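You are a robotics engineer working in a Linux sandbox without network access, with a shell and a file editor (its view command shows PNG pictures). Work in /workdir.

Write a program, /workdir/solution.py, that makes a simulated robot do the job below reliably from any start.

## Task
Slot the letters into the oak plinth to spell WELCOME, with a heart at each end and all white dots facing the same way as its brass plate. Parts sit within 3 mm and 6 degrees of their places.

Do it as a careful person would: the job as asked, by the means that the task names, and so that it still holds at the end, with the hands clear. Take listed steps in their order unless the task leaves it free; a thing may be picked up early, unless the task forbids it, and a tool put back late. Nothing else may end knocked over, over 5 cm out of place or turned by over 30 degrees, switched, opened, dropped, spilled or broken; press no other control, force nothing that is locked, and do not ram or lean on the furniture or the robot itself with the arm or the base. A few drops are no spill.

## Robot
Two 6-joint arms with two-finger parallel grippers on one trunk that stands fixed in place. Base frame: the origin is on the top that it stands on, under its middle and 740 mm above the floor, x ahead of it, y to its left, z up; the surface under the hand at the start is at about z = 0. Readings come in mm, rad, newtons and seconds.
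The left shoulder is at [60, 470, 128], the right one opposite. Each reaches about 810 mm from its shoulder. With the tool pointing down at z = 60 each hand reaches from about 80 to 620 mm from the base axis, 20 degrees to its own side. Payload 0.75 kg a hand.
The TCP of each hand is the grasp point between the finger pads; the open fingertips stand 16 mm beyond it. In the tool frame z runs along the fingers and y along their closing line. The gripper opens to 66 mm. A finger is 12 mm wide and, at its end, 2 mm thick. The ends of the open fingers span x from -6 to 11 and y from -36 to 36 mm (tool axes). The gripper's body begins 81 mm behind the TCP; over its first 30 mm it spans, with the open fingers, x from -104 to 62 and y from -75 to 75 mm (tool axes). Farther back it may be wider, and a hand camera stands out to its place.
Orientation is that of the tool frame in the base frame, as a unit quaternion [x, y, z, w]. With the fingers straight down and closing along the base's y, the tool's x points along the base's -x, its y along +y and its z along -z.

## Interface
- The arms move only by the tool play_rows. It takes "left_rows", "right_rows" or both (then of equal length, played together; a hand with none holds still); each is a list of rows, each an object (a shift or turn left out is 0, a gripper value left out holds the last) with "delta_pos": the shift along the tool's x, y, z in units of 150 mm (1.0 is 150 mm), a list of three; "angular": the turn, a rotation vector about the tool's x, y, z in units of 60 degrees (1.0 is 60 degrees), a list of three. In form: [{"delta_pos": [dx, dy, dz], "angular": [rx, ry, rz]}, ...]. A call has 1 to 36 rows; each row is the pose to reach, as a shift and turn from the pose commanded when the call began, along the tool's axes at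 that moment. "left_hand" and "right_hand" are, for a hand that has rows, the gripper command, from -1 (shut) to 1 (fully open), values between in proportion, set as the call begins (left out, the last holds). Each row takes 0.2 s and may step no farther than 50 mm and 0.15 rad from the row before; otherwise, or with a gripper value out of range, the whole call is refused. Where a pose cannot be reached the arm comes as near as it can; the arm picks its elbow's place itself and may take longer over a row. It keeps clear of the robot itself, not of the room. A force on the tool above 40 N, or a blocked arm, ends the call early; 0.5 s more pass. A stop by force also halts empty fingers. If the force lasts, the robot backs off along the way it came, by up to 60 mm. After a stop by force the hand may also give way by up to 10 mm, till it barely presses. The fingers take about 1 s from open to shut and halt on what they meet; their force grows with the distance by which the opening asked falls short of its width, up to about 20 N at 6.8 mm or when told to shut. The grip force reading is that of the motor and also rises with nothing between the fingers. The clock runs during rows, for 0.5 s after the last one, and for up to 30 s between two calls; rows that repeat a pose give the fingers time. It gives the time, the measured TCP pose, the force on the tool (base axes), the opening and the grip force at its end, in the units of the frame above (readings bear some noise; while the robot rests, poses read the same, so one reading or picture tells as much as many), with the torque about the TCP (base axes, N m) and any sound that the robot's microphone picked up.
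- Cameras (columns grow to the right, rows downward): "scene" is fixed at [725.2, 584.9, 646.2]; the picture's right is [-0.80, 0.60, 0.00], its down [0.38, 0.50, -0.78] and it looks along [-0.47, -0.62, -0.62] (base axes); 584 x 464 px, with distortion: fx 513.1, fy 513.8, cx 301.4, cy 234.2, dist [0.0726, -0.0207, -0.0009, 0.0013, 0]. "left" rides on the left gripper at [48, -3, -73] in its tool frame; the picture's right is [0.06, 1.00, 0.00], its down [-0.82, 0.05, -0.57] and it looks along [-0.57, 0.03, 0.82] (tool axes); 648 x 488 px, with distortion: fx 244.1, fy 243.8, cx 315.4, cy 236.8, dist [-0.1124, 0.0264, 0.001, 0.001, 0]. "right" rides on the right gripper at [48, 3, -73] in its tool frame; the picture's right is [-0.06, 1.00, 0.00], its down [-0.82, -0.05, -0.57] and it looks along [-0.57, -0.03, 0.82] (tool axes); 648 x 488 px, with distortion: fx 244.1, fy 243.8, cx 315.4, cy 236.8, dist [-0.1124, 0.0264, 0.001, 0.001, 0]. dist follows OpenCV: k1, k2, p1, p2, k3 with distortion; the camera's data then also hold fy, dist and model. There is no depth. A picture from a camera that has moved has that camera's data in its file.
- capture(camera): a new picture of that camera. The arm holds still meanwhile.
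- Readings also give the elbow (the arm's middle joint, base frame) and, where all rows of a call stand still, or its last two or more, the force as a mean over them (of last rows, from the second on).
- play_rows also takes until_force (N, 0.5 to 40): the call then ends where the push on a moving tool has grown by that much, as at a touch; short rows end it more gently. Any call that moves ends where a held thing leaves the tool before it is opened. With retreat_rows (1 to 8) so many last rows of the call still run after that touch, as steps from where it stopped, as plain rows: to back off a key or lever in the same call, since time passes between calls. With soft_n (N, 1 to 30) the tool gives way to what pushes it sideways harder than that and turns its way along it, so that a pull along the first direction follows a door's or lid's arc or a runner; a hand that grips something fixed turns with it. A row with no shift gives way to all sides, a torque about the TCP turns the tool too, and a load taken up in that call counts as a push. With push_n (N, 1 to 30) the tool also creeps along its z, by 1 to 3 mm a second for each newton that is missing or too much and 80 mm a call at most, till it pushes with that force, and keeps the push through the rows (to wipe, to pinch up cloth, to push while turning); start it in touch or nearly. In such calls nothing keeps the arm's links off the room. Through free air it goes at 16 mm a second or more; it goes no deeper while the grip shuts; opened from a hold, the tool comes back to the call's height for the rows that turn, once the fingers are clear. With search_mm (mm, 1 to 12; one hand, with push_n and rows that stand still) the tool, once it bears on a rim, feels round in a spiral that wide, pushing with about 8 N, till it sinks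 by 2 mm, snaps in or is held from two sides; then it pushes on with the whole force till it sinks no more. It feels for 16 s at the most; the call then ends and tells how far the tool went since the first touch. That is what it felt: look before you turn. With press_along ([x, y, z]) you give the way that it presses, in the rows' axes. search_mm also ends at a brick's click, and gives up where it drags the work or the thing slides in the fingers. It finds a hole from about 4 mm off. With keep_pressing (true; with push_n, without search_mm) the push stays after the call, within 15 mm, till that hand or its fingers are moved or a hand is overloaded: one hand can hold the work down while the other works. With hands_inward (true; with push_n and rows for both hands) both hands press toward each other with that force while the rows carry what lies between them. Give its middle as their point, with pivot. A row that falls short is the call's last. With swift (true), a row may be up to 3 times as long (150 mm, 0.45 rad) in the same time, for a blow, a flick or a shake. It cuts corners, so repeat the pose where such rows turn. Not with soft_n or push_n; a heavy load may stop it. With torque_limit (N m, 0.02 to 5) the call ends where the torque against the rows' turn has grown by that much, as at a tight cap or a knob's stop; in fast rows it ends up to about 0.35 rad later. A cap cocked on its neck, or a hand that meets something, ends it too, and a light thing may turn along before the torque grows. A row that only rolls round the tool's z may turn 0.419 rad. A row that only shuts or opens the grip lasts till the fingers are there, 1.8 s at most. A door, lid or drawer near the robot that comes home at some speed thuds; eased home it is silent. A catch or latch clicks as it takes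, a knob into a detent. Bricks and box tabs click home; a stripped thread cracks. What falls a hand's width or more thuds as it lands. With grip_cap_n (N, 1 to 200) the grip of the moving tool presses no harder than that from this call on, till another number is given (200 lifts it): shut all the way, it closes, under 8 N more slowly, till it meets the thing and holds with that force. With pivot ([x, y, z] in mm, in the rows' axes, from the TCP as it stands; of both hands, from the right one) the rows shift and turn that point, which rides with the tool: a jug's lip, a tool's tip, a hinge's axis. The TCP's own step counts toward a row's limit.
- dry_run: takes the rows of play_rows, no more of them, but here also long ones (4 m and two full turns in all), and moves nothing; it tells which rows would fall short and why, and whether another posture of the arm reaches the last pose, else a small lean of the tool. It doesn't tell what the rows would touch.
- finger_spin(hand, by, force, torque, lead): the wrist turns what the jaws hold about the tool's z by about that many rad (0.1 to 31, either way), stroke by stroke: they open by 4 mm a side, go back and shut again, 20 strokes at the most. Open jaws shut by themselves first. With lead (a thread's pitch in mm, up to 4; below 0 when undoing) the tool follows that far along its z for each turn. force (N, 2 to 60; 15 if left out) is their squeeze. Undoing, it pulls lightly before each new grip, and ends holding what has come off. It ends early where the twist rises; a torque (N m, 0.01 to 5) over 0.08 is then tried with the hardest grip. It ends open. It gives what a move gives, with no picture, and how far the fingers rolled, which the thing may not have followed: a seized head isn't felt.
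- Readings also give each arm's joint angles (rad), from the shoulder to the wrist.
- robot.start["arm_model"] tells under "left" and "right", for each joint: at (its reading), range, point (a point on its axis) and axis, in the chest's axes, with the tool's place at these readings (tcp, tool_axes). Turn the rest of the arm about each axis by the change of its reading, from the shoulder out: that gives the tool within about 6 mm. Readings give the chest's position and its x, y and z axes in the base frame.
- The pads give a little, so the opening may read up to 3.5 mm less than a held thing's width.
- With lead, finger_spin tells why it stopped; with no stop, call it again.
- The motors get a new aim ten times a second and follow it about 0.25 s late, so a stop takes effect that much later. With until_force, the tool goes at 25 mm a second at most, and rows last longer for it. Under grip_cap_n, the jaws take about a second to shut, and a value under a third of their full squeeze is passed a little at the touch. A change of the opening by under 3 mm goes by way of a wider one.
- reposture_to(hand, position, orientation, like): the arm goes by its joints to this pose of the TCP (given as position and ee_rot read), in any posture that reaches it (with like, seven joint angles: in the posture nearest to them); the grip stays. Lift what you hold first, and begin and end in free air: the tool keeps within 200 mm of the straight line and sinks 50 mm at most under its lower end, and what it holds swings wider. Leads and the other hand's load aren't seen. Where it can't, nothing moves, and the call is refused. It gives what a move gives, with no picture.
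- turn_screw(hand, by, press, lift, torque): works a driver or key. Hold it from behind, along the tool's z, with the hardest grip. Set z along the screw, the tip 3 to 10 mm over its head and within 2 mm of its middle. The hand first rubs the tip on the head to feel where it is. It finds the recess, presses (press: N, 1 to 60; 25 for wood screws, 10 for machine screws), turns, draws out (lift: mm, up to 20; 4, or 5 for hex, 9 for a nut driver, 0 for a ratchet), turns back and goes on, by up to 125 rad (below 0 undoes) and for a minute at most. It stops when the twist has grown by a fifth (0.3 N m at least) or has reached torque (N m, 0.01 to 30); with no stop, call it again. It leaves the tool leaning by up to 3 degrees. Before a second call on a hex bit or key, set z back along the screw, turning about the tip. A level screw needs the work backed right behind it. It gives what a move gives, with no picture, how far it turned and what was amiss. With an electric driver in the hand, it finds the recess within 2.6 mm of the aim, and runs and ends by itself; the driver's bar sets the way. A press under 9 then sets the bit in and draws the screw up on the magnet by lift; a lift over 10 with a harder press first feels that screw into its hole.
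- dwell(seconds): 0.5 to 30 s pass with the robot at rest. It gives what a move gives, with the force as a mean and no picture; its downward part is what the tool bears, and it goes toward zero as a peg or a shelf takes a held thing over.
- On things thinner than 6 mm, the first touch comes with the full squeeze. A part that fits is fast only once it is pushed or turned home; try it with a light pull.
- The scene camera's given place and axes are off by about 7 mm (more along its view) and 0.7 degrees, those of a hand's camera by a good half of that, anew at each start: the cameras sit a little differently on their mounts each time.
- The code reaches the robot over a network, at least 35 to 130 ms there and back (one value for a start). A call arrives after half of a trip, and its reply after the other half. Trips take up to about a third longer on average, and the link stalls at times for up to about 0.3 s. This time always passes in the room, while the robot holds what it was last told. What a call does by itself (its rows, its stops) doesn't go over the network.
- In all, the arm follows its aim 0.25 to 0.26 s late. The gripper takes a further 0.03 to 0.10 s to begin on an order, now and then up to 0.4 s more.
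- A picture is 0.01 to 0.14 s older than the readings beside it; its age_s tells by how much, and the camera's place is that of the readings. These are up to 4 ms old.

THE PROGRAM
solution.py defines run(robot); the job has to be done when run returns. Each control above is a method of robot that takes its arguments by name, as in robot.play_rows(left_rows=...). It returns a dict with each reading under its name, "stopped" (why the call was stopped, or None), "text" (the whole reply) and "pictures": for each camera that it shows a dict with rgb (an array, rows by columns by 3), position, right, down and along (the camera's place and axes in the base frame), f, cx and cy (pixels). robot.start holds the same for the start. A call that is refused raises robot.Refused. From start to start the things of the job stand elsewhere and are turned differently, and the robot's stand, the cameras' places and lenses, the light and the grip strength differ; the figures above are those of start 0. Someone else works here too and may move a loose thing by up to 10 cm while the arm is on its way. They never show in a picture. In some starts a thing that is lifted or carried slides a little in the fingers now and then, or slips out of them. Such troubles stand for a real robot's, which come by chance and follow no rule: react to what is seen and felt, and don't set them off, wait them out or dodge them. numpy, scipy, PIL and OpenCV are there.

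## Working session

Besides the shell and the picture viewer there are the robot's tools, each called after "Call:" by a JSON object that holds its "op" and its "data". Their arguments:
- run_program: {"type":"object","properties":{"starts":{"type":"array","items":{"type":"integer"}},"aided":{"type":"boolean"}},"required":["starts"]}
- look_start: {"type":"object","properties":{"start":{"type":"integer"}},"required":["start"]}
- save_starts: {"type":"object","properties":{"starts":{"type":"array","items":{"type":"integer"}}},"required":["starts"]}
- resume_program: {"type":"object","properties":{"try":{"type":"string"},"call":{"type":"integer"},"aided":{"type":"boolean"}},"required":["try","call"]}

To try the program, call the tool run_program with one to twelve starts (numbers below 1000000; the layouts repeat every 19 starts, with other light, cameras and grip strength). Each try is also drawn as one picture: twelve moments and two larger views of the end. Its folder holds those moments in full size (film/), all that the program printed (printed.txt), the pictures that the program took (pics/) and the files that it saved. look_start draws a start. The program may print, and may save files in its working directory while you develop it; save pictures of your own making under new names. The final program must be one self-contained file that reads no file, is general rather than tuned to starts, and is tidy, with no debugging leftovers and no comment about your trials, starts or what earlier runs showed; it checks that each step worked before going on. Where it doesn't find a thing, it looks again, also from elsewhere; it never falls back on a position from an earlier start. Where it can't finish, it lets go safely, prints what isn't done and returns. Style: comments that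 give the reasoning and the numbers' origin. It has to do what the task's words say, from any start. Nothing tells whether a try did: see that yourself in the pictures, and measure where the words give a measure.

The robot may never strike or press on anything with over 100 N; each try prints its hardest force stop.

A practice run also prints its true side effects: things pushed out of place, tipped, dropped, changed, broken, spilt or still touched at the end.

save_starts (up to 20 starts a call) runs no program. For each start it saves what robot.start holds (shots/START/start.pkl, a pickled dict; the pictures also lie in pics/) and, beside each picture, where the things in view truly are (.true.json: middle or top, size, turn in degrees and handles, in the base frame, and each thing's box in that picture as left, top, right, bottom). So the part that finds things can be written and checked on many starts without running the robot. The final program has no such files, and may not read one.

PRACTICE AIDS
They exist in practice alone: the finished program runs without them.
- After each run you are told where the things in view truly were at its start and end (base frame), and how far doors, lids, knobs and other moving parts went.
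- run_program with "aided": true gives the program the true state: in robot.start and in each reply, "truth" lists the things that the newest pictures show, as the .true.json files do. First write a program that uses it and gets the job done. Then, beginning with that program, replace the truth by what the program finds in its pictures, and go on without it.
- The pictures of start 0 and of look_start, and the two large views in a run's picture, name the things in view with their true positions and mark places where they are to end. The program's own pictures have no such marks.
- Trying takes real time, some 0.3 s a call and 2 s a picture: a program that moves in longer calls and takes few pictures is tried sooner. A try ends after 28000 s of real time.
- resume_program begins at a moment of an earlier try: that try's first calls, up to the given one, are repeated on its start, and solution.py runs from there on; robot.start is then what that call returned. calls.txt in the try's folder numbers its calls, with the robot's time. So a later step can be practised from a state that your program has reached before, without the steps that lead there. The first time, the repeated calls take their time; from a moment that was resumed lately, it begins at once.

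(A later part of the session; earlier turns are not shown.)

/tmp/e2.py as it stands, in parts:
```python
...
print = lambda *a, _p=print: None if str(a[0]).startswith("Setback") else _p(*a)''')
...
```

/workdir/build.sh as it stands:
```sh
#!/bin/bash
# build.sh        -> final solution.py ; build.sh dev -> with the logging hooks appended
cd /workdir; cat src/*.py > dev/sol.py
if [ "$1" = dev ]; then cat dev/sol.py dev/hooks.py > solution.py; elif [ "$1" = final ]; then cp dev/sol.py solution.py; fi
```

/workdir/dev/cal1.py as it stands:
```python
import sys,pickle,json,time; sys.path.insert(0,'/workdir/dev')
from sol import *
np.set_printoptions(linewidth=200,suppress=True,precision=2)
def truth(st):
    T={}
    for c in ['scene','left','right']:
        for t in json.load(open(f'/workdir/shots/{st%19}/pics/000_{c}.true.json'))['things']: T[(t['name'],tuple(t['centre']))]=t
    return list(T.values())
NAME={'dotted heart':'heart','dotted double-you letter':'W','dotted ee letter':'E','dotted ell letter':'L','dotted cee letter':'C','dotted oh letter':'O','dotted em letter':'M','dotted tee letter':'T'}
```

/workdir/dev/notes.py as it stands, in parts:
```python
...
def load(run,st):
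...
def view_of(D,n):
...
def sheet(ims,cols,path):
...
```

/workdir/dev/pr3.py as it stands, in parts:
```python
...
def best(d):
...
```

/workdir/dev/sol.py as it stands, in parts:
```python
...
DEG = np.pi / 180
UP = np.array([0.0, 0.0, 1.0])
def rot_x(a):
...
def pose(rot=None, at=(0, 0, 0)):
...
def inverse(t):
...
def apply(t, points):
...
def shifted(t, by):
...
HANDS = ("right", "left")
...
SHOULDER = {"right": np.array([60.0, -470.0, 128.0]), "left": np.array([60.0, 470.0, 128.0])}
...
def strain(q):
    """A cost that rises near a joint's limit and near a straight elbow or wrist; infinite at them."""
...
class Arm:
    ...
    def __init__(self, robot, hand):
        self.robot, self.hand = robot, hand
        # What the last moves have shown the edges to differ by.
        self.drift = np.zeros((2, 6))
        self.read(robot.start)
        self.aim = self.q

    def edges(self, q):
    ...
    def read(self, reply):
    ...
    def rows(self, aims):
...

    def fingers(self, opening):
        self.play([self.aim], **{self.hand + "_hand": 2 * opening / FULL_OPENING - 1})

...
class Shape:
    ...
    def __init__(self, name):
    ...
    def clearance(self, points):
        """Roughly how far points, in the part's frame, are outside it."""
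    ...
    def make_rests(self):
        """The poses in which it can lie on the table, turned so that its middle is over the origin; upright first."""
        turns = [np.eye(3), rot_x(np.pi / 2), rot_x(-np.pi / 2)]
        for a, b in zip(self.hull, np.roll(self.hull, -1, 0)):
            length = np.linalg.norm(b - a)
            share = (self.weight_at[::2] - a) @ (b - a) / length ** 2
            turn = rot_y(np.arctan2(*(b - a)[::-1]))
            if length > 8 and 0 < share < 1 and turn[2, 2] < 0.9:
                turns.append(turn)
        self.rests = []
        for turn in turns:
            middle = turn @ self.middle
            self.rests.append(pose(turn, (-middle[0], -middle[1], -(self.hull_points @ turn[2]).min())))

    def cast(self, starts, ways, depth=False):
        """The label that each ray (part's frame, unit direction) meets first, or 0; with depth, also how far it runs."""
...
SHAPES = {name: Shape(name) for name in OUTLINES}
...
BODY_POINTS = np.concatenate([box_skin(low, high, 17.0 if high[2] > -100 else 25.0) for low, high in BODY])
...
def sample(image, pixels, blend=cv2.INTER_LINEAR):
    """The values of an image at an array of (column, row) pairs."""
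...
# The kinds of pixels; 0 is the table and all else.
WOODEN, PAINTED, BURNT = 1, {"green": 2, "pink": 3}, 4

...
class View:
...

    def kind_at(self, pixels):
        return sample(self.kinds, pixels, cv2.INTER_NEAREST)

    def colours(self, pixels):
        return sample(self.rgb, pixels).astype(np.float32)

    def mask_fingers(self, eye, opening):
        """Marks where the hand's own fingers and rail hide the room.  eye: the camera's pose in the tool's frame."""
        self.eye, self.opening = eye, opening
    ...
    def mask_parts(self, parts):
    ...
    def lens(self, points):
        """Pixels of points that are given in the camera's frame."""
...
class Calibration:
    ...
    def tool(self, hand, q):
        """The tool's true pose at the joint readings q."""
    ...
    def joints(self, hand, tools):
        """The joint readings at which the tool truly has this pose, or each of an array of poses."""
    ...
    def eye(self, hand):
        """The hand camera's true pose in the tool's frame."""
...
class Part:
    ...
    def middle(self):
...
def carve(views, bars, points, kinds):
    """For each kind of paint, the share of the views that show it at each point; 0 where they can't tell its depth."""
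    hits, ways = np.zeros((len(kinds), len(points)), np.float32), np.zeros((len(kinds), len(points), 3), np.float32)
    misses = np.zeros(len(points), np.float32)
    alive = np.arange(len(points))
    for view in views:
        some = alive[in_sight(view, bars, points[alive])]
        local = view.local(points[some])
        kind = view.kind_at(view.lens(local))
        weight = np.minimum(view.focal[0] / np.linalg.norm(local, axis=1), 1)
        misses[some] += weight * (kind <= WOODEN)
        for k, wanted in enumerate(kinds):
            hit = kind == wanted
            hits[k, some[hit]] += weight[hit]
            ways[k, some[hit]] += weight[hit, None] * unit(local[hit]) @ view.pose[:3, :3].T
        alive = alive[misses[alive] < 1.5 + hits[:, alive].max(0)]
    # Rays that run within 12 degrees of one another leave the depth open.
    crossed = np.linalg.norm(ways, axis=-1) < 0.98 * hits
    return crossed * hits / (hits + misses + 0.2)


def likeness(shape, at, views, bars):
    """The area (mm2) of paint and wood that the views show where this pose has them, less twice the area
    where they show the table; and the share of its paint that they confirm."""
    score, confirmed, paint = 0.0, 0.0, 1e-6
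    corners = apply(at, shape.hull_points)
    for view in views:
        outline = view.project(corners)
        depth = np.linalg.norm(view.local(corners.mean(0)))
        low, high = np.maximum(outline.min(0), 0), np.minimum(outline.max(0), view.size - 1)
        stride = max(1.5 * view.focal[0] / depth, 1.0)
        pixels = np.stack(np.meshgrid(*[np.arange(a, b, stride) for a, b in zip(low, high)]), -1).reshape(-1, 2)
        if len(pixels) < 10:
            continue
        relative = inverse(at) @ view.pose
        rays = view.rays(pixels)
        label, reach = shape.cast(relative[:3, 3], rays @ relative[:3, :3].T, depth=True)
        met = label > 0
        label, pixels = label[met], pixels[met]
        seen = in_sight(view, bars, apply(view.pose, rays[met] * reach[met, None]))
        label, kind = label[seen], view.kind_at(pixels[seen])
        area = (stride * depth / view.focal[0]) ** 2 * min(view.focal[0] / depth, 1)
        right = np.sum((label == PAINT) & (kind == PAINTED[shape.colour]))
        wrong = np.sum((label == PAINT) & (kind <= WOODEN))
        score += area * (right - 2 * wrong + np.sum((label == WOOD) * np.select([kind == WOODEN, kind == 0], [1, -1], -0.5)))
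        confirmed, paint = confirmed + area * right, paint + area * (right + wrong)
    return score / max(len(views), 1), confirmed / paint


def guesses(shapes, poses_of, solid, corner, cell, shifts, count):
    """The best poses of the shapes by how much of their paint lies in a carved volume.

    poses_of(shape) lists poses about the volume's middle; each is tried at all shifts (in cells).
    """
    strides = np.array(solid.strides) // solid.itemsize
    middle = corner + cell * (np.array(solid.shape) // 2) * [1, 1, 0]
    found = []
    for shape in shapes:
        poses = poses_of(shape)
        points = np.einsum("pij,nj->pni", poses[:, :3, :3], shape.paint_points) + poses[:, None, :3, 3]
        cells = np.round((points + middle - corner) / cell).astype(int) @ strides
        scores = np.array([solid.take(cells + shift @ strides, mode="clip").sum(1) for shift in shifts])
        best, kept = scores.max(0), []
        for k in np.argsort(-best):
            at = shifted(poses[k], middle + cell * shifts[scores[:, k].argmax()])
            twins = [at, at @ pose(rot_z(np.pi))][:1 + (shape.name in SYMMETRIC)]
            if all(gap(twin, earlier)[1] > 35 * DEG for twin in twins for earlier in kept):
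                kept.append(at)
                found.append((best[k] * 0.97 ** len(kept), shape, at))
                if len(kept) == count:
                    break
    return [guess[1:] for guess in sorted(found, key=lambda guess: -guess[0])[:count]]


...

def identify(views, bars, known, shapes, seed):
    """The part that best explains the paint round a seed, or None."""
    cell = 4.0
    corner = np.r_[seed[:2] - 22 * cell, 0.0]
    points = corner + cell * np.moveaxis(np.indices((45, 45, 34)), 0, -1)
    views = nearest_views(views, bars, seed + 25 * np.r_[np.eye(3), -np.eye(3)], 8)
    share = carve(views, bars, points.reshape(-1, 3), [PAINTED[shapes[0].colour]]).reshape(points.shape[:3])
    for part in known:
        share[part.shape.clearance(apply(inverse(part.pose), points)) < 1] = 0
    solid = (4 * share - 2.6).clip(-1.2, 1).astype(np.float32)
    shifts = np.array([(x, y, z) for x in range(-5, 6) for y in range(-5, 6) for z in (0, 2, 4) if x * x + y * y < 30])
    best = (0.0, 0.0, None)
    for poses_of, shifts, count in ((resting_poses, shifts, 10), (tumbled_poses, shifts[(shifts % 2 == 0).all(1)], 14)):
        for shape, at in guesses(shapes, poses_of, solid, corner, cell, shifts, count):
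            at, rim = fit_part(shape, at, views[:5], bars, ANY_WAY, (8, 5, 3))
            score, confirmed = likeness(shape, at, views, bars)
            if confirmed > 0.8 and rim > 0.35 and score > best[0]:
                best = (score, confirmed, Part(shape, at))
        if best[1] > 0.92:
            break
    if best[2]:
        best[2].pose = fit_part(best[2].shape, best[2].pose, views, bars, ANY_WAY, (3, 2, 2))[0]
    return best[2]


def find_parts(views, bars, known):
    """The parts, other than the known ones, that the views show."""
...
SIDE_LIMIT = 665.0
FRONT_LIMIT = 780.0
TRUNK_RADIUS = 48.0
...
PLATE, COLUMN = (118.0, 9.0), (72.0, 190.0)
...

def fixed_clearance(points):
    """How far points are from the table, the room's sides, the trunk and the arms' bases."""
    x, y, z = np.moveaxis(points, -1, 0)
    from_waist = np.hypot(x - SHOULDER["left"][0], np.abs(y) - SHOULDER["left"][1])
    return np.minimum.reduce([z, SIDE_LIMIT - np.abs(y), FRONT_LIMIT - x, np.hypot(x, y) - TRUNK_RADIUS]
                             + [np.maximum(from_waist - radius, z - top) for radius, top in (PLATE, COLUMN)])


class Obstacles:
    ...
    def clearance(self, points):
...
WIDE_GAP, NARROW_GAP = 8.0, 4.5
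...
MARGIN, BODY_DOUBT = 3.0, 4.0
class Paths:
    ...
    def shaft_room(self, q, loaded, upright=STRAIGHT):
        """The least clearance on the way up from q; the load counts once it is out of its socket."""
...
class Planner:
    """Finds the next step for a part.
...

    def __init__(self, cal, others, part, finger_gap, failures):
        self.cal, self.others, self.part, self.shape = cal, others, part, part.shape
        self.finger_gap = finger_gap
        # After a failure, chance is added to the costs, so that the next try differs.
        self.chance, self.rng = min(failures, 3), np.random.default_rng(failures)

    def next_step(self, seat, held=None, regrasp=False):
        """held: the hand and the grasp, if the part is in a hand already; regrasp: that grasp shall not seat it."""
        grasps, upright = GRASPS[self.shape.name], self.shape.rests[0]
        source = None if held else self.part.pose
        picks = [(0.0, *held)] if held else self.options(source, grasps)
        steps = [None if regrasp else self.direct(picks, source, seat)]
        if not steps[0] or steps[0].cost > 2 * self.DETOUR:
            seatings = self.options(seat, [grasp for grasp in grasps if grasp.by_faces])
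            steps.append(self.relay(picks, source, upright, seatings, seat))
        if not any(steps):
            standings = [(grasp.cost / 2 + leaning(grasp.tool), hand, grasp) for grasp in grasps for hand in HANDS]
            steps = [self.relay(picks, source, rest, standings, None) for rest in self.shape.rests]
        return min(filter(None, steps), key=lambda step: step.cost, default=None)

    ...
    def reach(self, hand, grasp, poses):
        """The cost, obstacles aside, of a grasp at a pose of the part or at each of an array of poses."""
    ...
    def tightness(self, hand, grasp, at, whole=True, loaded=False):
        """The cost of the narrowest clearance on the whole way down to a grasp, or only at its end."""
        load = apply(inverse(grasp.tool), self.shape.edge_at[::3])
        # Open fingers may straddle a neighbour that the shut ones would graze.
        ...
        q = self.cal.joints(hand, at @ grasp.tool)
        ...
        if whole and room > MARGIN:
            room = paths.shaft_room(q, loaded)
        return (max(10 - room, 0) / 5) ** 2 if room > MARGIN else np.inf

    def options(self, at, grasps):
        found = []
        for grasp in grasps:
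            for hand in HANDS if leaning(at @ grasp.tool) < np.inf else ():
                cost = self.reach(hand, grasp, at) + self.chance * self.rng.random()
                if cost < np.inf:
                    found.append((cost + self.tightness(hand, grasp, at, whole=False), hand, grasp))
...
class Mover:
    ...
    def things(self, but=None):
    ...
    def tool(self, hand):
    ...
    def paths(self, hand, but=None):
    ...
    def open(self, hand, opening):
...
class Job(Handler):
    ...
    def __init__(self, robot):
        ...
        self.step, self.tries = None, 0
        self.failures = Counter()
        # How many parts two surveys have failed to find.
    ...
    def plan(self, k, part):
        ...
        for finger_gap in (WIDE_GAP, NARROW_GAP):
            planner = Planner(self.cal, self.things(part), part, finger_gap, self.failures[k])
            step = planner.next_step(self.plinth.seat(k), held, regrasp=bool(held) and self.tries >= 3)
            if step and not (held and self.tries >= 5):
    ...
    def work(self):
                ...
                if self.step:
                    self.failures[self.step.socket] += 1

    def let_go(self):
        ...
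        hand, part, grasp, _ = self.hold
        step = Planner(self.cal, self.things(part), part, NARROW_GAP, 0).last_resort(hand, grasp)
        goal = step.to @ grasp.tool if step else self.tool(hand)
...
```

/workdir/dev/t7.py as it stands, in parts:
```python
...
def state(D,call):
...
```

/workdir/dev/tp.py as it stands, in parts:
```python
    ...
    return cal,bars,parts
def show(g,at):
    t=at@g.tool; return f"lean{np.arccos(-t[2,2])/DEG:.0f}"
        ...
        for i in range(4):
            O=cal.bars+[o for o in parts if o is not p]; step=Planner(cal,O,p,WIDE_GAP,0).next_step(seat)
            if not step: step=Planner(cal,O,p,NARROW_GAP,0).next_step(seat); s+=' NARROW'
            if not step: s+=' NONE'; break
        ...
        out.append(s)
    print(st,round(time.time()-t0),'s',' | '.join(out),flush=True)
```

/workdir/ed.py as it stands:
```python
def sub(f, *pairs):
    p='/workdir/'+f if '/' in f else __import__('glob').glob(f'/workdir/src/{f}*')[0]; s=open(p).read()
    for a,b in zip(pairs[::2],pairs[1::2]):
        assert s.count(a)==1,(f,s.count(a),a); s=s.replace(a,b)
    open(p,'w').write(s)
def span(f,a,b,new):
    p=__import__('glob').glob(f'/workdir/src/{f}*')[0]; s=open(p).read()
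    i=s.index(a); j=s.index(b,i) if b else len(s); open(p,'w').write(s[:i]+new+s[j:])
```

```bash
cd /workdir; cat > /tmp/e3.py <<'E'
from ed import *
sub('25','''    def fingers(self, opening):''','''    def may_reach(self, q):
        """Whether the robot, which keeps the arm off its own body by rules of its own, allows these readings."""
        key = tuple(np.round(q, 2))
        if key not in self.verdicts:
            reply = self.robot.dry_run(**self.rows([q + self.edges(q).mean(0)]))
            self.verdicts[key] = "no clear posture" not in reply["text"]
        return self.verdicts[key]

    def fingers(self, opening):''',
'''        self.read(robot.start)
''','''        self.verdicts = {}
        self.read(robot.start)
''')
sub('70','''def fixed_clearance(points):
    """How far points are from the table, the room's sides, the trunk and the arms' bases."""
    x, y, z = np.moveaxis(points, -1, 0)
    from_waist = np.hypot(x - SHOULDER["left"][0], np.abs(y) - SHOULDER["left"][1])
    return np.minimum.reduce([z, SIDE_LIMIT - np.abs(y), FRONT_LIMIT - x, np.hypot(x, y) - TRUNK_RADIUS]
                             + [np.maximum(from_waist - radius, z - top) for radius, top in (PLATE, COLUMN)])
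''','''def robot_clearance(points):
    """How far points are from the trunk and the arms' bases."""
    x, y, z = np.moveaxis(points, -1, 0)
    from_waist = np.hypot(x - SHOULDER["left"][0], np.abs(y) - SHOULDER["left"][1])
    return np.minimum.reduce([np.hypot(x, y) - TRUNK_RADIUS]
                             + [np.maximum(from_waist - radius, z - top) for radius, top in (PLATE, COLUMN)])


def fixed_clearance(points):
    """How far points are from the table, the room's sides and the robot."""
    x, y, z = np.moveaxis(points, -1, 0)
    return np.minimum.reduce([z, SIDE_LIMIT - np.abs(y), FRONT_LIMIT - x, robot_clearance(points)])
''')
sub('80','''    def __init__(self, cal, others, part, finger_gap, failures):
        self.cal, self.others, self.part, self.shape = cal, others, part, part.shape
        self.finger_gap = finger_gap
        # After a failure, chance is added to the costs, so that the next try differs.
        self.chance, self.rng = min(failures, 3), np.random.default_rng(failures)
''','''    def __init__(self, cal, arms, others, part, finger_gap, failures=()):
        """failures: the steps that have gone wrong with this part."""
        self.cal, self.arms, self.others, self.part, self.shape = cal, arms, others, part, part.shape
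        self.finger_gap, self.failures = finger_gap, failures
''',
'''                cost = self.reach(hand, grasp, at) + self.chance * self.rng.random()
''','''                cost = self.reach(hand, grasp, at) + self.mistrust(hand, grasp)
''',
'''    def options(self, at, grasps):''','''    def mistrust(self, hand, grasp):
        """The cost of coming from within 20 degrees of the way by which a step has failed."""
        return 2.0 * sum(step.hand == hand and step.grasp.tool[:3, 2] @ grasp.tool[:3, 2] > np.cos(20 * DEG)
                         for step in self.failures)

    def options(self, at, grasps):''',
'''            room = paths.shaft_room(q, loaded)
''','''            room = paths.shaft_room(q, loaded)
        if whole and room > MARGIN and robot_clearance(apply(at @ grasp.tool, np.r_[paths.fingers, BODY_POINTS])).min() < 50:
            # The question is put for a pose 5 mm lower, as no move ends just where it should.
            lower = self.cal.joints(hand, shifted(at @ grasp.tool, -5 * UP))
            room *= strain(lower) < np.inf and self.arms[hand].may_reach(lower)
''')
sub('90','self.failures = Counter()','self.failures = []',
'''            planner = Planner(self.cal, self.things(part), part, finger_gap, self.failures[k])
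''','''            planner = Planner(self.cal, self.arms, self.things(part), part, finger_gap,
                              [step for step in self.failures if step.socket == k])
''','''                    self.failures[self.step.socket] += 1
''','''                    self.failures.append(self.step)
''','Planner(self.cal, self.things(part), part, NARROW_GAP, 0)','Planner(self.cal, self.arms, self.things(part), part, NARROW_GAP)')
sub('dev/tp.py','Planner(cal,O,p,WIDE_GAP,0)','Planner(cal,ARMS,O,p,WIDE_GAP)','Planner(cal,O,p,NARROW_GAP,0)','Planner(cal,ARMS,O,p,NARROW_GAP)','def show(','''class Stub:
    n=0
    def may_reach(s,q): Stub.n+=1; return True
ARMS={h:Stub() for h in HANDS}
def show(''',"print(st,round(time.time()-t0),'s',","print(st,round(time.time()-t0),'s',Stub.n,")
E
python /tmp/e3.py; ./build.sh dev; cd dev; python tp.py 11 14 | cut -c1-300; cd ..; grep -vE "look|glide" runs/016_start6/log.txt | cut -c1-160 | awk -F'[][]' '$2>=195 && $2<=300'
```

```text
11 3 s 2 M: rAz59 lean45>45 c5.0 | O: rAz37 lean15>15 c1.5 | E: lAz73 lean30>30 c5.0 | heart: lAz41 lean15>15 c1.0 | C: NARROW NONE | L: rAz41 lean30>30 c3.4 | E: rAz41 lean0>0 c0.8 | W: rAz41 lean15>15 c1.3 | heart: rAz37 lean14>75 c5.8
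14 17 s 452 O: lAz45 lean0>0 c1.4 | C: rAz43 lean0>0 c1.0 | M: rAz43 lean45>45 c9.7 @200,0; lAz43 lean0>0 c1.0 | L: lAz61 lean30>30 c3.5 | E: lAz61 lean0>0 c1.1 | E: rAz41 lean0>0 c0.8 | heart: lAz41 lean0>0 c0.6 | W: lAz31 lean0>0 c5.0 @200,0; rAz31 lean0>0 c0.6 | heart: rBz48 lean0>0 c12.7 @227,16
[195]   check [ 0.5  0.   0.8  0.1 -1.2  0.1] share 0.68/0.85 TRUTH d [ 0.7 -1.3 -0.4] dyaw 0.7 tilt 2 (est 0.4)
[198]   locate O [ 0.4 -0.1  0.2 -0.1 -0.1  0.2] share 0.96 TRUTH d [ 1.6 -2.3 -0.3] dyaw 0.6 tilt 0 (est 0.1)
[198] PICK C->4 right A pad [-17.   0.  43.] x [1. 0. 0.] lean 0>0 cost 1.0 SEAT
[200]   locate C [ 0.5 -0.3  0.2 -0.1 -0.   0.1] share 0.93 TRUTH d [ 2.2 -2.6 -0.7] dyaw -0.1 tilt 0 (est 0.4)
[204]   note [ 2.3  0.2  0.8  0.1 -2.1  0.3] share 0.88 TRUTH d [ 1.9 -2.5 -0.7] dyaw -0.6 tilt 0 (est 0.5)
[205]   held 17.2 25.5 off plan [0.2 0.  0.  0.  0.1 0. ]
[206] STOPPED stopped in row 7 (right hand): the held thing left the tool; the commanded pose is now the measured one
[206] SETBACK stopped in row 7 (right hand): the held thing left the tool; the commanded pose is now the measured one
[209] SETBACK the C has slipped out
[210] SEARCH [ 303.8 -206.7  167.6]
[218]    found [('C', '[ 309.5 -136.     9.8] yaw -33 up [  0 100   0]', np.float64(inf))] total 10
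[218] PICK C->4 right B pad [ 0.   4.  17.3] x [ 0.  -0.1  1. ] lean 8>8 cost 15.3 [249.8  38.1   9. ] yaw 15 up [  0 100   0]
[221]   locate C [ 0.   0.4 -0.2  0.2 -0.6  0.3] share 0.69 TRUTH d [ 2.6 -1.6  1. ] dyaw 0.1 tilt 90 (est 90.2)
[225]   note [-0.1 -0.2  0.4 -2.  -0.1  0.6] share 0.83 TRUTH d [ 3.3 -1.1  1. ] dyaw -0.0 tilt 90 (est 90.2)
[226]   held 46.9 26.0 off plan [ 0.5  0.   0.4  0.  -0.   0. ]
[229]   check [ 0.   0.  -0.   0.   0.  -0.2] share 0.82/0.83 TRUTH d [ 1.5 -2.7  0.2] dyaw -0.2 tilt 90 (est 89.7)
[231]   check [ 0.  -0.1  0.  -0.1 -0.1 -0.1] share 0.87/0.83 TRUTH d [ 2.4 -1.6  0.6] dyaw 0.1 tilt 90 (est 90.2)
[234]   check [ 0.   0.   0.1 -0.  -0.   0. ] share 0.77/0.83 TRUTH d [ 1.2 -1.   1.1] dyaw 0.2 tilt 90 (est 89.7)
[237]   locate C [-0.9  0.3  0.3  0.1 -0.4  0.4] share 0.76 TRUTH d [ 0.9 -1.6  0.2] dyaw -0.4 tilt 90 (est 90.1)
[237] PICK C->4 right B pad [ 0.   4.  17.3] x [ 0.   0.7 -0.7] lean 45>45 cost 13.2 [290.   0.   0.] yaw 105 up [  0   0 100]
[242]   locate C [-0.1  0.4  0.1 -0.1  0.5  0.1] share 0.91 TRUTH d [ 1.2 -1.7  0.7] dyaw 0.1 tilt 90 (est 90.0)
[245]   note [0.1 2.7 0.3 0.8 1.  1. ] share 0.84 TRUTH d [ 2.  -1.   0.7] dyaw -0.8 tilt 90 (est 90.0)
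[246]   held 47.1 26.7 off plan [-1.8  0.   1.6  0.  -0.2  0. ]
[247] STOPPED stopped in row 5 (right hand): the held thing left the tool; the commanded pose is now the measured one
[247] SETBACK stopped in row 5 (right hand): the held thing left the tool; the commanded pose is now the measured one
[249] SETBACK the C has slipped out
[250] SEARCH [258.1  -1.  142.3]
[261]    found [('C', '[493.8  19.8  14.9] yaw 119 up [35 37 86]', inf)] total 10
[261] PICK W->1 left A pad [-9.  0. 31.] x [-1.  0.  0.] lean 0>0 cost 5.0 [260.   0.   0.] yaw 15 up [  0   0 100]
[265] SETBACK the C is no longer where it was
[266] SEARCH [513.7  16.4  48.9]
[278]    found [('C', '[247.3  40.2   9.2] yaw 14 up [ -2 100   1]', np.float64(inf))] total 10
[278] PICK C->4 right B pad [ 0.   4.  17.3] x [ 0.  -0.8  0.6] lean 52>38 cost 13.9 [290.   0.   0.] yaw -135 up [  0   0 100]
[282]   locate C [0. 0. 0. 0. 0. 0.] share 0.60 TRUTH d [ 2.2 -2.   0.6] dyaw 0.5 tilt 90 (est 89.4)
[286]   note [ 0.1  1.2  0.5  0.5 -0.7  1.2] share 0.93 TRUTH d [ 2.4 -2.  -0.4] dyaw 0.4 tilt 90 (est 89.4)
[287]   held 47.1 26.1 off plan [ 1.8  0.  -0.2  0.   0.1  0. ]
[290]   check [ 0.2  0.4  0.   2.5  0.2 -0.8] share 0.94/0.93 TRUTH d [ 2.8 -3.   0.6] dyaw -0.1 tilt 4 (est 0.1)
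[292]   check [ 0.2  0.3 -0.   2.5  0.1 -0.8] share 0.96/0.93 TRUTH d [ 2.8 -3.4  0.2] dyaw -0.8 tilt 3 (est 0.3)
[295]   check [ 0.2  0.3 -0.   2.5  0.1 -0.8] share 0.96/0.93 TRUTH d [ 2.7 -3.2  0.1] dyaw -0.1 tilt 3 (est 0.4)
[298]   locate C [-0.2  0.2  0.  -0.1  0.1  0.4] share 0.96 TRUTH d [ 2.2 -2.1 -0.5] dyaw 0.4 tilt 0 (est 0.2)
[298] PICK C->4 right A pad [-17.   0.  43.] x [-1.  0.  0.] lean 0>0 cost 2.3 SEAT
```

```bash
cd /workdir; cat > /tmp/e4.py <<'E'
from ed import *
sub('65','''def identify(views, bars, known, shapes, seed):''','''def overlaps(shape, at, bars, parts):
    """Whether a pose would put more than a twentieth of a part's paint inside a bar, another part or the table."""
    points = apply(at, shape.paint_points)
    inside = points[:, 2] < -2
    for box, half in (bar.box() for bar in bars):
        inside |= np.all(np.abs(apply(inverse(box), points)) < half - 1, 1)
    for part in parts:
        inside |= part.shape.clearance(apply(inverse(part.pose), points)) < -1
    return inside.mean() > 0.05


def identify(views, bars, known, shapes, seed):''',
'if confirmed > 0.8 and rim > 0.35 and score > best[0]:','if confirmed > 0.8 and rim > 0.35 and score > best[0] and not overlaps(shape, at, bars, known):')
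E
python /tmp/e4.py; ./build.sh dev; cd dev; python - <<'E'
from t7 import *
import time
D=load('016',6)
N=[n for n in D['notes'] if 250<n['call']<=261]
V=[view_of(D,n)[0] for n in N]; n,cal,parts=state(D,261)
print(len(V),[p.shape.name for p in parts])
t=time.time(); F=find_parts(V,cal.bars,parts); print([(p.shape.name,p.middle().round(),p.pose[2,:3].round(2)) for p in F],time.time()-t)
sheet([cv2.resize(v.rgb[...,::-1],(486,366)) for v in V],2,'/workdir/v/a.png')
E
grep -vE "look" ../runs/016_start10/log.txt | cut -c1-160 | awk -F'[][]' '$2>=100 && $2<=132'
```

```text
4 ['M', 'W', 'O', 'E', 'E', 'L', 'T', 'heart', 'heart']
[('C', array([535.,  -9.,  53.]), array([ 0.85, -0.2 ,  0.49]))] 1.0592708587646484
[102]   locate heart [-0.1  0.1  0.3  0.  -0.2  0.1] share 0.93 TRUTH d [ 0.6 -2.9  1. ] dyaw 6.9 tilt 89 (est 88.2)
[104]     glide miss [-0.7 -0.2 -1.4] ang 0.3 z 45.8 F [-4.7 -7.4 -0.2]
[106]   note [-1.7 -0.2 -0.1 -0.2  1.   0.2] share 0.92 TRUTH d [-1.2 -2.9  1. ] dyaw -1.3 tilt 89 (est 88.2)
[107]     glide miss [0.3 0.9 0.8] ang 0.4 z 76.6 F [ 1.5  3.2 -2.1]
[107]   held 16.8 32.8 off plan [0.3 0.  1.4 0.  0.2 0. ]
[110]   check [-0.1 -0.1  0.   0.  -0.  -0.1] share 0.94/0.92 TRUTH d [-0.7 -3.   1.2] dyaw 0.0 tilt 52 (est 51.1)
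[112]   check [-0.  -0.1 -0.   0.1 -0.2 -0.1] share 0.94/0.92 TRUTH d [-1.1 -3.4  0.1] dyaw 0.1 tilt 52 (est 51.3)
[113]     glide miss [-1.4 -0.6 -0.9] ang 0.6 z 50.6 F [-3.2 -5.2  0.4]
[114]     glide miss [0.4 1.  2.4] ang 0.3 z 49.9 F [-4.8 -6.9  4.2]
[115]     glide miss [0.3 0.8 2.1] ang 0.3 z 49.6 F [-2.2 -4.9  4.4]
[116]   check [-0.1 -0.1  0.   0.1 -0.2 -0. ] share 0.90/0.92 TRUTH d [ 0.2 -3.9  0.1] dyaw 0.1 tilt 52 (est 51.1)
[119]   locate heart [0. 0. 0. 0. 0. 0.] share 0.27 TRUTH d [ 13.  -16.    4.9] dyaw 1.0 tilt 89 (est 51.3)
[121] SEARCH [260.   30.   28.9]
```

```bash
cd /workdir/dev; python - <<'E'
from sol import *
for n,S in SHAPES.items():
    o=[]
    for r in S.rests:
        P=apply(r,S.hull_points); low=P[P[:,2]<.3]; w=apply(r,S.weight_at)
        m=cv2.pointPolygonTest(cv2.convexHull(low[:,:2].astype(np.float32)),tuple(map(float,w[:2])),True)
        o.append(f"{np.arccos(r[2,2])/DEG:.0f}:{np.arctan2(m,w[2])/DEG:.0f}")
    print(n,S.weight_at.round(1),o)
E
```

```text
W [ 0.   0.  38.9] ['0:13', '90:70', '90:70', '180:13', '89:20', '89:20']
E [-2.1  0.  37.8] ['0:13', '90:66', '90:66', '95:20', '180:12', '95:24']
L [-4.2  0.  28.8] ['0:14', '90:64', '90:64', '118:23', '95:26', '51:4', '51:13']
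C [-2.6  0.  35. ] ['0:14', '90:66', '90:66', '96:20', '93:24', '51:2']
O [-0.1  0.  36.8] ['0:14', '90:69', '90:69', '93:21', '93:21']
M [ 0.   0.  40.4] ['0:13', '90:69', '90:69', '180:13', '90:21', '90:21']
T [ 0.   0.  40.6] ['0:13', '90:69', '90:69', '92:21', '180:13', '92:21']
heart [ 0.   0.  33.6] ['0:15', '90:70', '90:70', '180:17', '89:20', '51:1', '51:1', '89:20']
```

View /workdir/v/a.png

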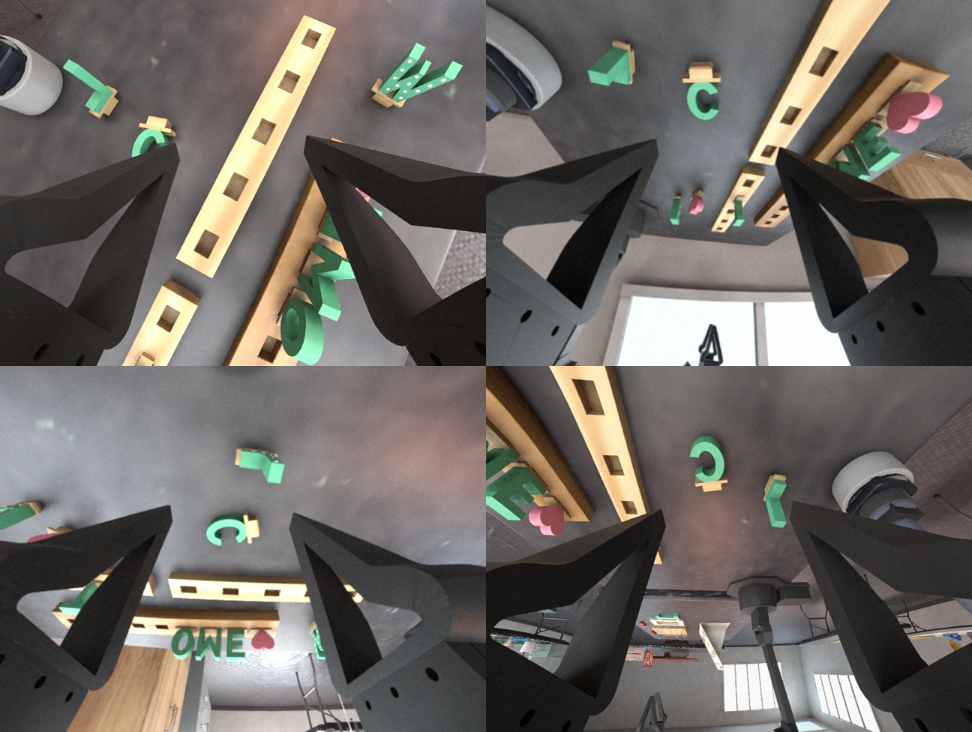

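```bash
cd /workdir; cat > /tmp/e5.py <<'E'
from ed import *
sub('40','''    def kind_at(self, pixels):
        return sample(self.kinds, pixels, cv2.INTER_NEAREST)
''','''    def kind_at(self, pixels):
        return sample(self.kinds, pixels, cv2.INTER_NEAREST)

    def new_kind_at(self, pixels):
        """Like kind_at, but paint that a known part accounts for tells nothing."""
        kind = self.kind_at(pixels)
        return np.where((kind > WOODEN) & (sample(self.covered, pixels, cv2.INTER_NEAREST) > 0), UNTOLD, kind)
''','WOODEN, PAINTED, BURNT = 1,','WOODEN, PAINTED, UNTOLD = 1,','= BURNT','= UNTOLD')
sub('65','kind = view.kind_at(view.lens(local))','kind = view.new_kind_at(view.lens(local))',
'label, kind = label[seen], view.kind_at(pixels[seen])','label, kind = label[seen], view.new_kind_at(pixels[seen])',
'''    found = []
    for colour, share in zip(PAINTED,''','''    found = []
    for view in views:
        view.mask_parts(known)
    for colour, share in zip(PAINTED,''')
sub('30','''        turns = [np.eye(3), rot_x(np.pi / 2), rot_x(-np.pi / 2)]
''','''        turns, steady = [np.eye(3), rot_x(np.pi / 2), rot_x(-np.pi / 2)], [True] * 3
''','''                turns.append(turn)
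''','''                turns.append(turn)
                # Some sides carry it only just, and it rolls off them when it is let go.
                steady.append(length * min(share, 1 - share) > 8)
''','''-(self.hull_points @ turn[2]).min())))
''','''-(self.hull_points @ turn[2]).min())))
        self.steady_rests = list(itertools.compress(self.rests, steady))
''')
sub('80','for rest in self.shape.rests]','for rest in self.shape.steady_rests]')
E
python /tmp/e5.py; ./build.sh dev; cd dev; python - <<'E'
from t7 import *
import time
print({n:[round(np.arccos(r[2,2])/DEG) for r in S.steady_rests] for n,S in SHAPES.items()})
for run,st in (('016',6),('016',10),('014',0),('014',3)):
    D=load(run,st)
    import re
    L=open(f'/workdir/runs/{run}_start{st}/log.txt').read()
    for a,b,f in re.findall(r'\[(\d+)\] SEARCH.*?\[(\d+)\] +found (.*?)\n',L,re.S):
        N=[n for n in D['notes'] if int(a)<n['call']<=int(b)]
        V=[view_of(D,n)[0] for n in N]; n,cal,parts=state(D,int(b))
        F=find_parts(V,cal.bars,parts); print(st,b,[(p.shape.name,p.pose[:3,3].round(),p.pose[2,:3].round(2)) for p in F],f[:60])
E
```

```text
{'W': [0, 90, 90, 180, 89, 89], 'E': [0, 90, 90, 95, 180, 95], 'L': [0, 90, 90, 118, 95], 'C': [0, 90, 90, 96, 93], 'O': [0, 90, 90, 93, 93], 'M': [0, 90, 90, 180, 90, 90], 'T': [0, 90, 90, 92, 180, 92], 'heart': [0, 90, 90, 180, 89, 89]}
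6 218 [('C', array([ 309., -136.,   10.]), array([-0.,  1., -0.]))] [('C', '[ 309.5 -136.     9.8] yaw -33 up [  0 100   0]', np
6 261 [('C', array([247.,  40.,  10.]), array([0.01, 1.  , 0.01]))] [('C', '[493.8  19.8  14.9] yaw 119 up [35 37 86]', inf)] to
6 278 [('C', array([247.,  40.,   9.]), array([-0.02,  1.  ,  0.01]))] [('C', '[247.3  40.2   9.2] yaw 14 up [ -2 100   1]', np.flo
10 134 [('heart', array([269.,  21.,  24.]), array([1.  , 0.  , 0.03]))] [('heart', '[269.   20.7  23.8] yaw 134 up [-100    0    3]'
0 134 [('O', array([221.,   6.,  26.]), array([ 1.  , -0.02, -0.03]))] [('O', '[220.5   6.5  25.5] yaw 136 up [-100    2   -3]', np
3 91 [('E', array([252., 323.,  10.]), array([-0.03,  1.  ,  0.  ]))] [('E', '[251.8 322.9   9.5] yaw -115 up [ -3 100   0]', np.f
```

Call:
{"op": "run_program", "data": {"starts": [11,46,54,55,56,53], "aided": true}}

```text
start 11: the program ran to its end; ended at 1934 s after 1794 calls; force stops 0; side effects: sg m l is still touched; picture: runs/018_start11/film.png
truly, at the start (base frame, mm): oak plinth middle [491.0, -92.0, 15.0], turned 80.0 degrees; dotted heart middle [240.0, -306.0, 24.0], turned -163.0 degrees; dotted double-you letter middle [214.0, 112.0, 40.0], turned -68.0 degrees; dotted ee letter middle [547.0, -401.0, 40.0], turned 4.0 degrees; dotted ell letter middle [351.0, 155.0, 46.0], turned 90.0 degrees; dotted cee letter middle [246.0, -257.0, 9.0], turned 99.0 degrees; dotted oh letter middle [263.0, -101.0, 40.0], turned 67.0 degrees; dotted em letter middle [215.0, -453.0, 40.0], turned -74.0 degrees; dotted ee letter middle [163.0, 136.0, 40.0], turned 69.0 degrees; dotted heart middle [270.0, 16.0, 31.0], turned 157.0 degrees; letter holder middle [351.0, 155.0, 10.0], turned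 90.0 degrees; dotted tee letter middle [335.0, -215.0, 46.0], turned 90.0 degrees; letter holder middle [335.0, -295.0, 10.0], turned 90.0 degrees
truly, at the end (base frame, mm): oak plinth middle [492.0, -91.0, 15.0], turned 80.0 degrees; dotted heart middle [454.0, -316.0, 47.0], turned 80.0 degrees; dotted double-you letter middle [463.0, -260.0, 56.0], turned 80.0 degrees; dotted ee letter middle [473.0, -204.0, 56.0], turned 80.0 degrees; dotted ell letter middle [482.0, -147.0, 56.0], turned 79.0 degrees; dotted cee letter middle [492.0, -92.0, 56.0], turned 80.0 degrees; dotted oh letter middle [501.0, -36.0, 56.0], turned 81.0 degrees; dotted em letter middle [243.0, -16.0, 134.0], turned -58.0 degrees; dotted ee letter middle [521.0, 76.0, 56.0], turned 80.0 degrees; dotted heart middle [531.0, 133.0, 47.0], turned 81.0 degrees; letter holder middle [351.0, 155.0, 10.0], turned 90.0 degrees; dotted tee letter middle [335.0, -215.0, 46.0], turned 90.0 degrees; letter holder middle [335.0, -295.0, 10.0], turned 90.0 degrees
CRASH n.py", line 2399, in run
    job.work()
    ~~~~~~~~^^
  File "solution.py", line 2363, in work
    elif not self.advance():
             ~~~~~~~~~~~~^^
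  File "solution.py", line 2341, in advance
    elif self.move_a_part():
         ~~~~~~~~~~~~~~~~^^
  File "solution.py", line 2285, in move_a_part
    self.put(self.step)
    ~~~~~~~~^^^^^^^^^^^
  File "<string>", line 5, in <lambda>
  File "<string>", line 66, in _
  File "<string>", line 5, in <lambda>
  File "solution.py", line 2207, in put
    self.check_hold()
    ~~~~~~~~~~~~~~~^^
  File "<string>", line 5, in <lambda>
  File "<string>", line 57, in _
  File "<string>", line 5, in <lambda>
  File "solution.py", line 2172, in check_hold
    raise Setback(f"the {part.shape.name} has slid in the fingers")
          ~~~~~~~^^^^^^^^^^^^^^^^^^^^^^^^^^^^^^^^^^^^^^^^^^^^^^^^^^
  File "<string>", line 83, in _init
RuntimeError: dev limit

start 46: the program ran to its end; ended at 783 s after 468 calls; force stops 0; side effects: none; picture: runs/018_start46/film.png
truly, at the start (base frame, mm): oak plinth middle [339.0, -82.0, 15.0], turned 89.0 degrees; dotted heart middle [101.0, -247.0, 31.0], turned -101.0 degrees; dotted double-you letter middle [210.0, 257.0, 40.0], turned 88.0 degrees; dotted ee letter middle [99.0, -350.0, 40.0], turned 94.0 degrees; dotted ell letter middle [146.0, 107.0, 40.0], turned 150.0 degrees; dotted cee letter middle [167.0, -106.0, 40.0], turned -15.0 degrees; dotted oh letter middle [99.0, -65.0, 40.0], turned -18.0 degrees; dotted em letter middle [154.0, -344.0, 40.0], turned 160.0 degrees; dotted ee letter middle [462.0, 264.0, 40.0], turned -150.0 degrees; dotted heart middle [241.0, 61.0, 37.0], turned 88.0 degrees; letter holder middle [235.0, -295.0, 10.0], turned 90.0 degrees; letter holder middle [244.0, 141.0, 10.0], turned 88.0 degrees; dotted tee letter middle [235.0, -215.0, 46.0], turned 90.0 degrees
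truly, at the end (base frame, mm): oak plinth middle [339.0, -82.0, 15.0], turned 89.0 degrees; dotted heart middle [336.0, -311.0, 47.0], turned 89.0 degrees; dotted double-you letter middle [336.0, -253.0, 56.0], turned 90.0 degrees; dotted ee letter middle [337.0, -196.0, 56.0], turned 90.0 degrees; dotted ell letter middle [338.0, -139.0, 56.0], turned 90.0 degrees; dotted cee letter middle [339.0, -82.0, 56.0], turned 90.0 degrees; dotted oh letter middle [339.0, -25.0, 56.0], turned 89.0 degrees; dotted em letter middle [340.0, 32.0, 56.0], turned 89.0 degrees; dotted ee letter middle [340.0, 89.0, 56.0], turned 89.0 degrees; dotted heart middle [342.0, 145.0, 47.0], turned 90.0 degrees; letter holder middle [235.0, -295.0, 10.0], turned 90.0 degrees; dotted tee letter middle [235.0, -215.0, 46.0], turned 90.0 degrees
Done: all nine parts are seated.

start 54: the program ran to its end; ended at 505 s after 269 calls; force stops 0; side effects: none; picture: runs/018_start54/film.png
truly, at the start (base frame, mm): oak plinth middle [376.0, -121.0, 15.0], turned 94.0 degrees; dotted heart middle [128.0, -231.0, 31.0], turned -129.0 degrees; dotted double-you letter middle [262.0, 204.0, 46.0], turned 90.0 degrees; dotted ee letter middle [142.0, -377.0, 49.0], turned -165.0 degrees; dotted ell letter middle [168.0, -57.0, 40.0], turned -66.0 degrees; dotted cee letter middle [263.0, -146.0, 46.0], turned 89.0 degrees; dotted oh letter middle [262.0, -36.0, 46.0], turned 90.0 degrees; dotted em letter middle [375.0, -460.0, 40.0], turned -34.0 degrees; dotted ee letter middle [127.0, 300.0, 40.0], turned 101.0 degrees; dotted heart middle [262.0, 44.0, 37.0], turned 90.0 degrees; letter holder middle [262.0, 124.0, 10.0], turned 90.0 degrees; dotted tee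 letter middle [261.0, -226.0, 46.0], turned 89.0 degrees; letter holder middle [260.0, -306.0, 10.0], turned 89.0 degrees
truly, at the end (base frame, mm): oak plinth middle [376.0, -121.0, 15.0], turned 94.0 degrees; dotted heart middle [393.0, -349.0, 47.0], turned 94.0 degrees; dotted double-you letter middle [389.0, -291.0, 56.0], turned 94.0 degrees; dotted ee letter middle [384.0, -235.0, 56.0], turned 94.0 degrees; dotted ell letter middle [380.0, -178.0, 56.0], turned 95.0 degrees; dotted cee letter middle [376.0, -122.0, 56.0], turned 95.0 degrees; dotted oh letter middle [372.0, -64.0, 56.0], turned 94.0 degrees; dotted em letter middle [367.0, -8.0, 56.0], turned 94.0 degrees; dotted ee letter middle [363.0, 50.0, 56.0], turned 94.0 degrees; dotted heart middle [359.0, 106.0, 47.0], turned 94.0 degrees; letter holder middle [260.0, -306.0, 10.0], turned 89.0 degrees; dotted tee letter middle [262.0, -226.0, 46.0], turned 89.0 degrees
Done: all nine parts are seated.

start 55: the program ran to its end; ended at 769 s after 404 calls; force stops 0; side effects: none; picture: runs/018_start55/film.png
truly, at the start (base frame, mm): oak plinth middle [416.0, -73.0, 15.0], turned 91.0 degrees; dotted heart middle [285.0, -295.0, 37.0], turned 90.0 degrees; dotted double-you letter middle [170.0, 102.0, 40.0], turned -21.0 degrees; dotted ee letter middle [85.0, -350.0, 40.0], turned 170.0 degrees; dotted ell letter middle [104.0, 44.0, 40.0], turned 148.0 degrees; dotted cee letter middle [340.0, -134.0, 40.0], turned 101.0 degrees; dotted oh letter middle [233.0, -88.0, 40.0], turned -85.0 degrees; dotted em letter middle [329.0, -543.0, 40.0], turned -128.0 degrees; dotted ee letter middle [360.0, 266.0, 40.0], turned -145.0 degrees; dotted heart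 middle [335.0, 70.0, 31.0], turned 69.0 degrees; dotted tee letter middle [285.0, -215.0, 46.0], turned 90.0 degrees; letter holder middle [285.0, 135.0, 10.0], turned 90.0 degrees; letter holder middle [285.0, -295.0, 10.0], turned 90.0 degrees
truly, at the end (base frame, mm): oak plinth middle [416.0, -73.0, 15.0], turned 91.0 degrees; dotted heart middle [422.0, -302.0, 47.0], turned 91.0 degrees; dotted double-you letter middle [421.0, -244.0, 56.0], turned 91.0 degrees; dotted ee letter middle [419.0, -187.0, 56.0], turned 92.0 degrees; dotted ell letter middle [418.0, -130.0, 56.0], turned 91.0 degrees; dotted cee letter middle [416.0, -73.0, 56.0], turned 91.0 degrees; dotted oh letter middle [415.0, -17.0, 56.0], turned 91.0 degrees; dotted em letter middle [414.0, 41.0, 56.0], turned 91.0 degrees; dotted ee letter middle [412.0, 97.0, 56.0], turned 91.0 degrees; dotted heart middle [410.0, 154.0, 47.0], turned 91.0 degrees; letter holder middle [285.0, -295.0, 10.0], turned 90.0 degrees; dotted tee letter middle [285.0, -215.0, 46.0], turned 90.0 degrees
Done: all nine parts are seated.

start 56: the program ran to its end; ended at 550 s after 286 calls; force stops 0; side effects: none; picture: runs/018_start56/film.png
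truly, at the start (base frame, mm): oak plinth middle [533.0, -104.0, 15.0], turned -96.0 degrees; dotted heart middle [385.0, -345.0, 37.0], turned 90.0 degrees; dotted double-you letter middle [340.0, 168.0, 40.0], turned 160.0 degrees; dotted ee letter middle [239.0, -273.0, 40.0], turned 68.0 degrees; dotted ell letter middle [179.0, -79.0, 40.0], turned -21.0 degrees; dotted cee letter middle [385.0, -185.0, 46.0], turned 90.0 degrees; dotted oh letter middle [271.0, -103.0, 40.0], turned 82.0 degrees; dotted em letter middle [536.0, -435.0, 40.0], turned 91.0 degrees; dotted ee letter middle [256.0, 223.0, 40.0], turned 43.0 degrees; dotted heart middle [413.0, 25.0, 37.0], turned 87.0 degrees; dotted tee letter middle [385.0, -265.0, 46.0], turned 90.0 degrees; letter holder middle [417.0, 105.0, 10.0], turned 87.0 degrees; letter holder middle [385.0, -345.0, 10.0], turned 90.0 degrees
truly, at the end (base frame, mm): oak plinth middle [533.0, -104.0, 15.0], turned -96.0 degrees; dotted heart middle [512.0, -331.0, 47.0], turned -96.0 degrees; dotted double-you letter middle [550.0, 67.0, 56.0], turned -96.0 degrees; dotted ee letter middle [517.0, -274.0, 56.0], turned -96.0 degrees; dotted ell letter middle [539.0, -47.0, 56.0], turned -96.0 degrees; dotted cee letter middle [533.0, -103.0, 56.0], turned -96.0 degrees; dotted oh letter middle [528.0, -161.0, 56.0], turned -96.0 degrees; dotted em letter middle [522.0, -218.0, 56.0], turned -96.0 degrees; dotted ee letter middle [544.0, 10.0, 56.0], turned -96.0 degrees; dotted heart middle [556.0, 123.0, 47.0], turned -96.0 degrees; letter holder middle [385.0, -345.0, 10.0], turned 90.0 degrees; dotted tee letter middle [385.0, -265.0, 46.0], turned 90.0 degrees
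Done: all nine parts are seated.

start 53: the program ran to its end; ended at 686 s after 379 calls; force stops 0; side effects: none; picture: runs/018_start53/film.png
truly, at the start (base frame, mm): oak plinth middle [500.0, -77.0, 15.0], turned 83.0 degrees; dotted heart middle [284.0, -328.0, 31.0], turned 59.0 degrees; dotted double-you letter middle [335.0, 215.0, 46.0], turned 90.0 degrees; dotted ee letter middle [398.0, -378.0, 40.0], turned -14.0 degrees; dotted ell letter middle [208.0, 182.0, 40.0], turned -39.0 degrees; dotted cee letter middle [255.0, -123.0, 40.0], turned -106.0 degrees; dotted oh letter middle [258.0, 26.0, 40.0], turned -52.0 degrees; dotted em letter middle [465.0, -466.0, 40.0], turned -4.0 degrees; dotted ee letter middle [438.0, 240.0, 40.0], turned 14.0 degrees; dotted heart middle [335.0, 55.0, 37.0], turned 90.0 degrees; dotted tee letter middle [335.0, -215.0, 46.0], turned 90.0 degrees; letter holder middle [335.0, 135.0, 10.0], turned 90.0 degrees; letter holder middle [335.0, -295.0, 10.0], turned 90.0 degrees
truly, at the end (base frame, mm): oak plinth middle [500.0, -77.0, 15.0], turned 83.0 degrees; dotted heart middle [471.0, -304.0, 47.0], turned 83.0 degrees; dotted double-you letter middle [479.0, -247.0, 56.0], turned 82.0 degrees; dotted ee letter middle [486.0, -190.0, 56.0], turned 83.0 degrees; dotted ell letter middle [493.0, -134.0, 56.0], turned 83.0 degrees; dotted cee letter middle [500.0, -77.0, 56.0], turned 83.0 degrees; dotted oh letter middle [507.0, -20.0, 56.0], turned 83.0 degrees; dotted em letter middle [514.0, 36.0, 56.0], turned 83.0 degrees; dotted ee letter middle [521.0, 92.0, 56.0], turned 83.0 degrees; dotted heart middle [528.0, 150.0, 47.0], turned 83.0 degrees; letter holder middle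 [335.0, -295.0, 10.0], turned 90.0 degrees; dotted tee letter middle [335.0, -215.0, 46.0], turned 90.0 degrees
Done: all nine parts are seated.
```

```bash
cd /workdir; sed -i 's/\[:1100\]/[:1500]/' dev/sum.py; python dev/sum.py 018
```

```text
018_start11 SURVEY@49 M->6rB(t) [142 M has slid in fingers] m again(t) ~ M->6l O->5r w f [207 O has slid in fingers] m again(t) O->5r ~ ~ O->5r ~ [267 O has slid in fingers] m again(t) O->5r E->7l ~ heart->8l heart->0r ~ mv2 w f [373 plinth or a holder is no longer where it was] BARS mv0 mv0 m again [387 heart has slid in fingers] m again [398 heart has slid in fingers] m again(t) C->4rB(t) C->4r L->3r ~ w f E->2r W->1r heart->0r ~ mv0 mv0 M->6r(t) [561 place is out of reach] m again(t) M->6l ~ O->5r [609 O doesn't look as expected] search mv0 mv0 C->4r mv0 mv0 M->6r(t) [663 place is out of reach] m again(t) M->6l [695 M has slid in fingers] m again(t) M->6l [727 M has slid in fingers] m again(t) M->6l O->5r ~ w ~ C->4r mv0 mv0 M->6r(t) [876 something is in hand's way] O->5r [881 O doesn't look as expected] search mv0 mv0 C->4r w mv0 mv0 M->6r(t) [929 way down is not clear] O->5r ~ w f ~ C->4r w mv0 mv0 M->6r(t) ~ M->6l(t) [1794 M has slid in fingers] CRASH@1794 END@1794 real 2670 

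018_start46 SURVEY@46 O->5r [55 stopped in row 9 (right hand): held thing left t] [58 O has slipped out] search [63 there is no clear way for right arm] SURVEY@104 O->5r(t) ~ O->5l M->6r C->4r E->7l ~ L->3r heart->8l ~ ~ E->2r [289 arm fell short] E->2r [295 arm fell short] E->2r [301 arm fell short] E->2r [325 arm fell short] E->2r [339 arm fell short] E->2r [355 arm fell short] E->2r(t) E->2r mv2 mv2 mv2 W->1r mv2 heart->0r ~ END@468 real 1242 

018_start53 SURVEY@46 O->5r M->6r(t) M->6l w E->7l [121 stopped in row 7 (left hand): held thing left to] [124 E has slipped out] search E->7lB(t) ~ E->7l ~ ~ w C->4r heart->8l L->3l(t) L->3r ~ E->2r ~ w W->1r heart->0r END@379 real 1111 

018_start54 SURVEY@46 M->6r E->7l O->5r C->4r ~ heart->8l L->3r E->2r ~ [200 something is in hand's way] m again W->1r ~ heart->0r END@269 real 954 

018_start55 [57 plinth or a holder is no longer where it was] BARS SURVEY@116 O->5r M->6r C->4r ~ E->7l [201 E has slid in fingers] m again ~ ~ L->3r ~ heart->8l E->2rB(t) E->2r [329 E has slid in fingers] m again W->1r ~ heart->0r END@404 real 1149 

018_start56 SURVEY@46 E->2l ~ ~ w W->1l L->3r heart->0l(t) ~ heart->0l w C->4r w O->5r ~ M->6r ~ E->7r ~ heart->8r ~ END@286 real 931 
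```

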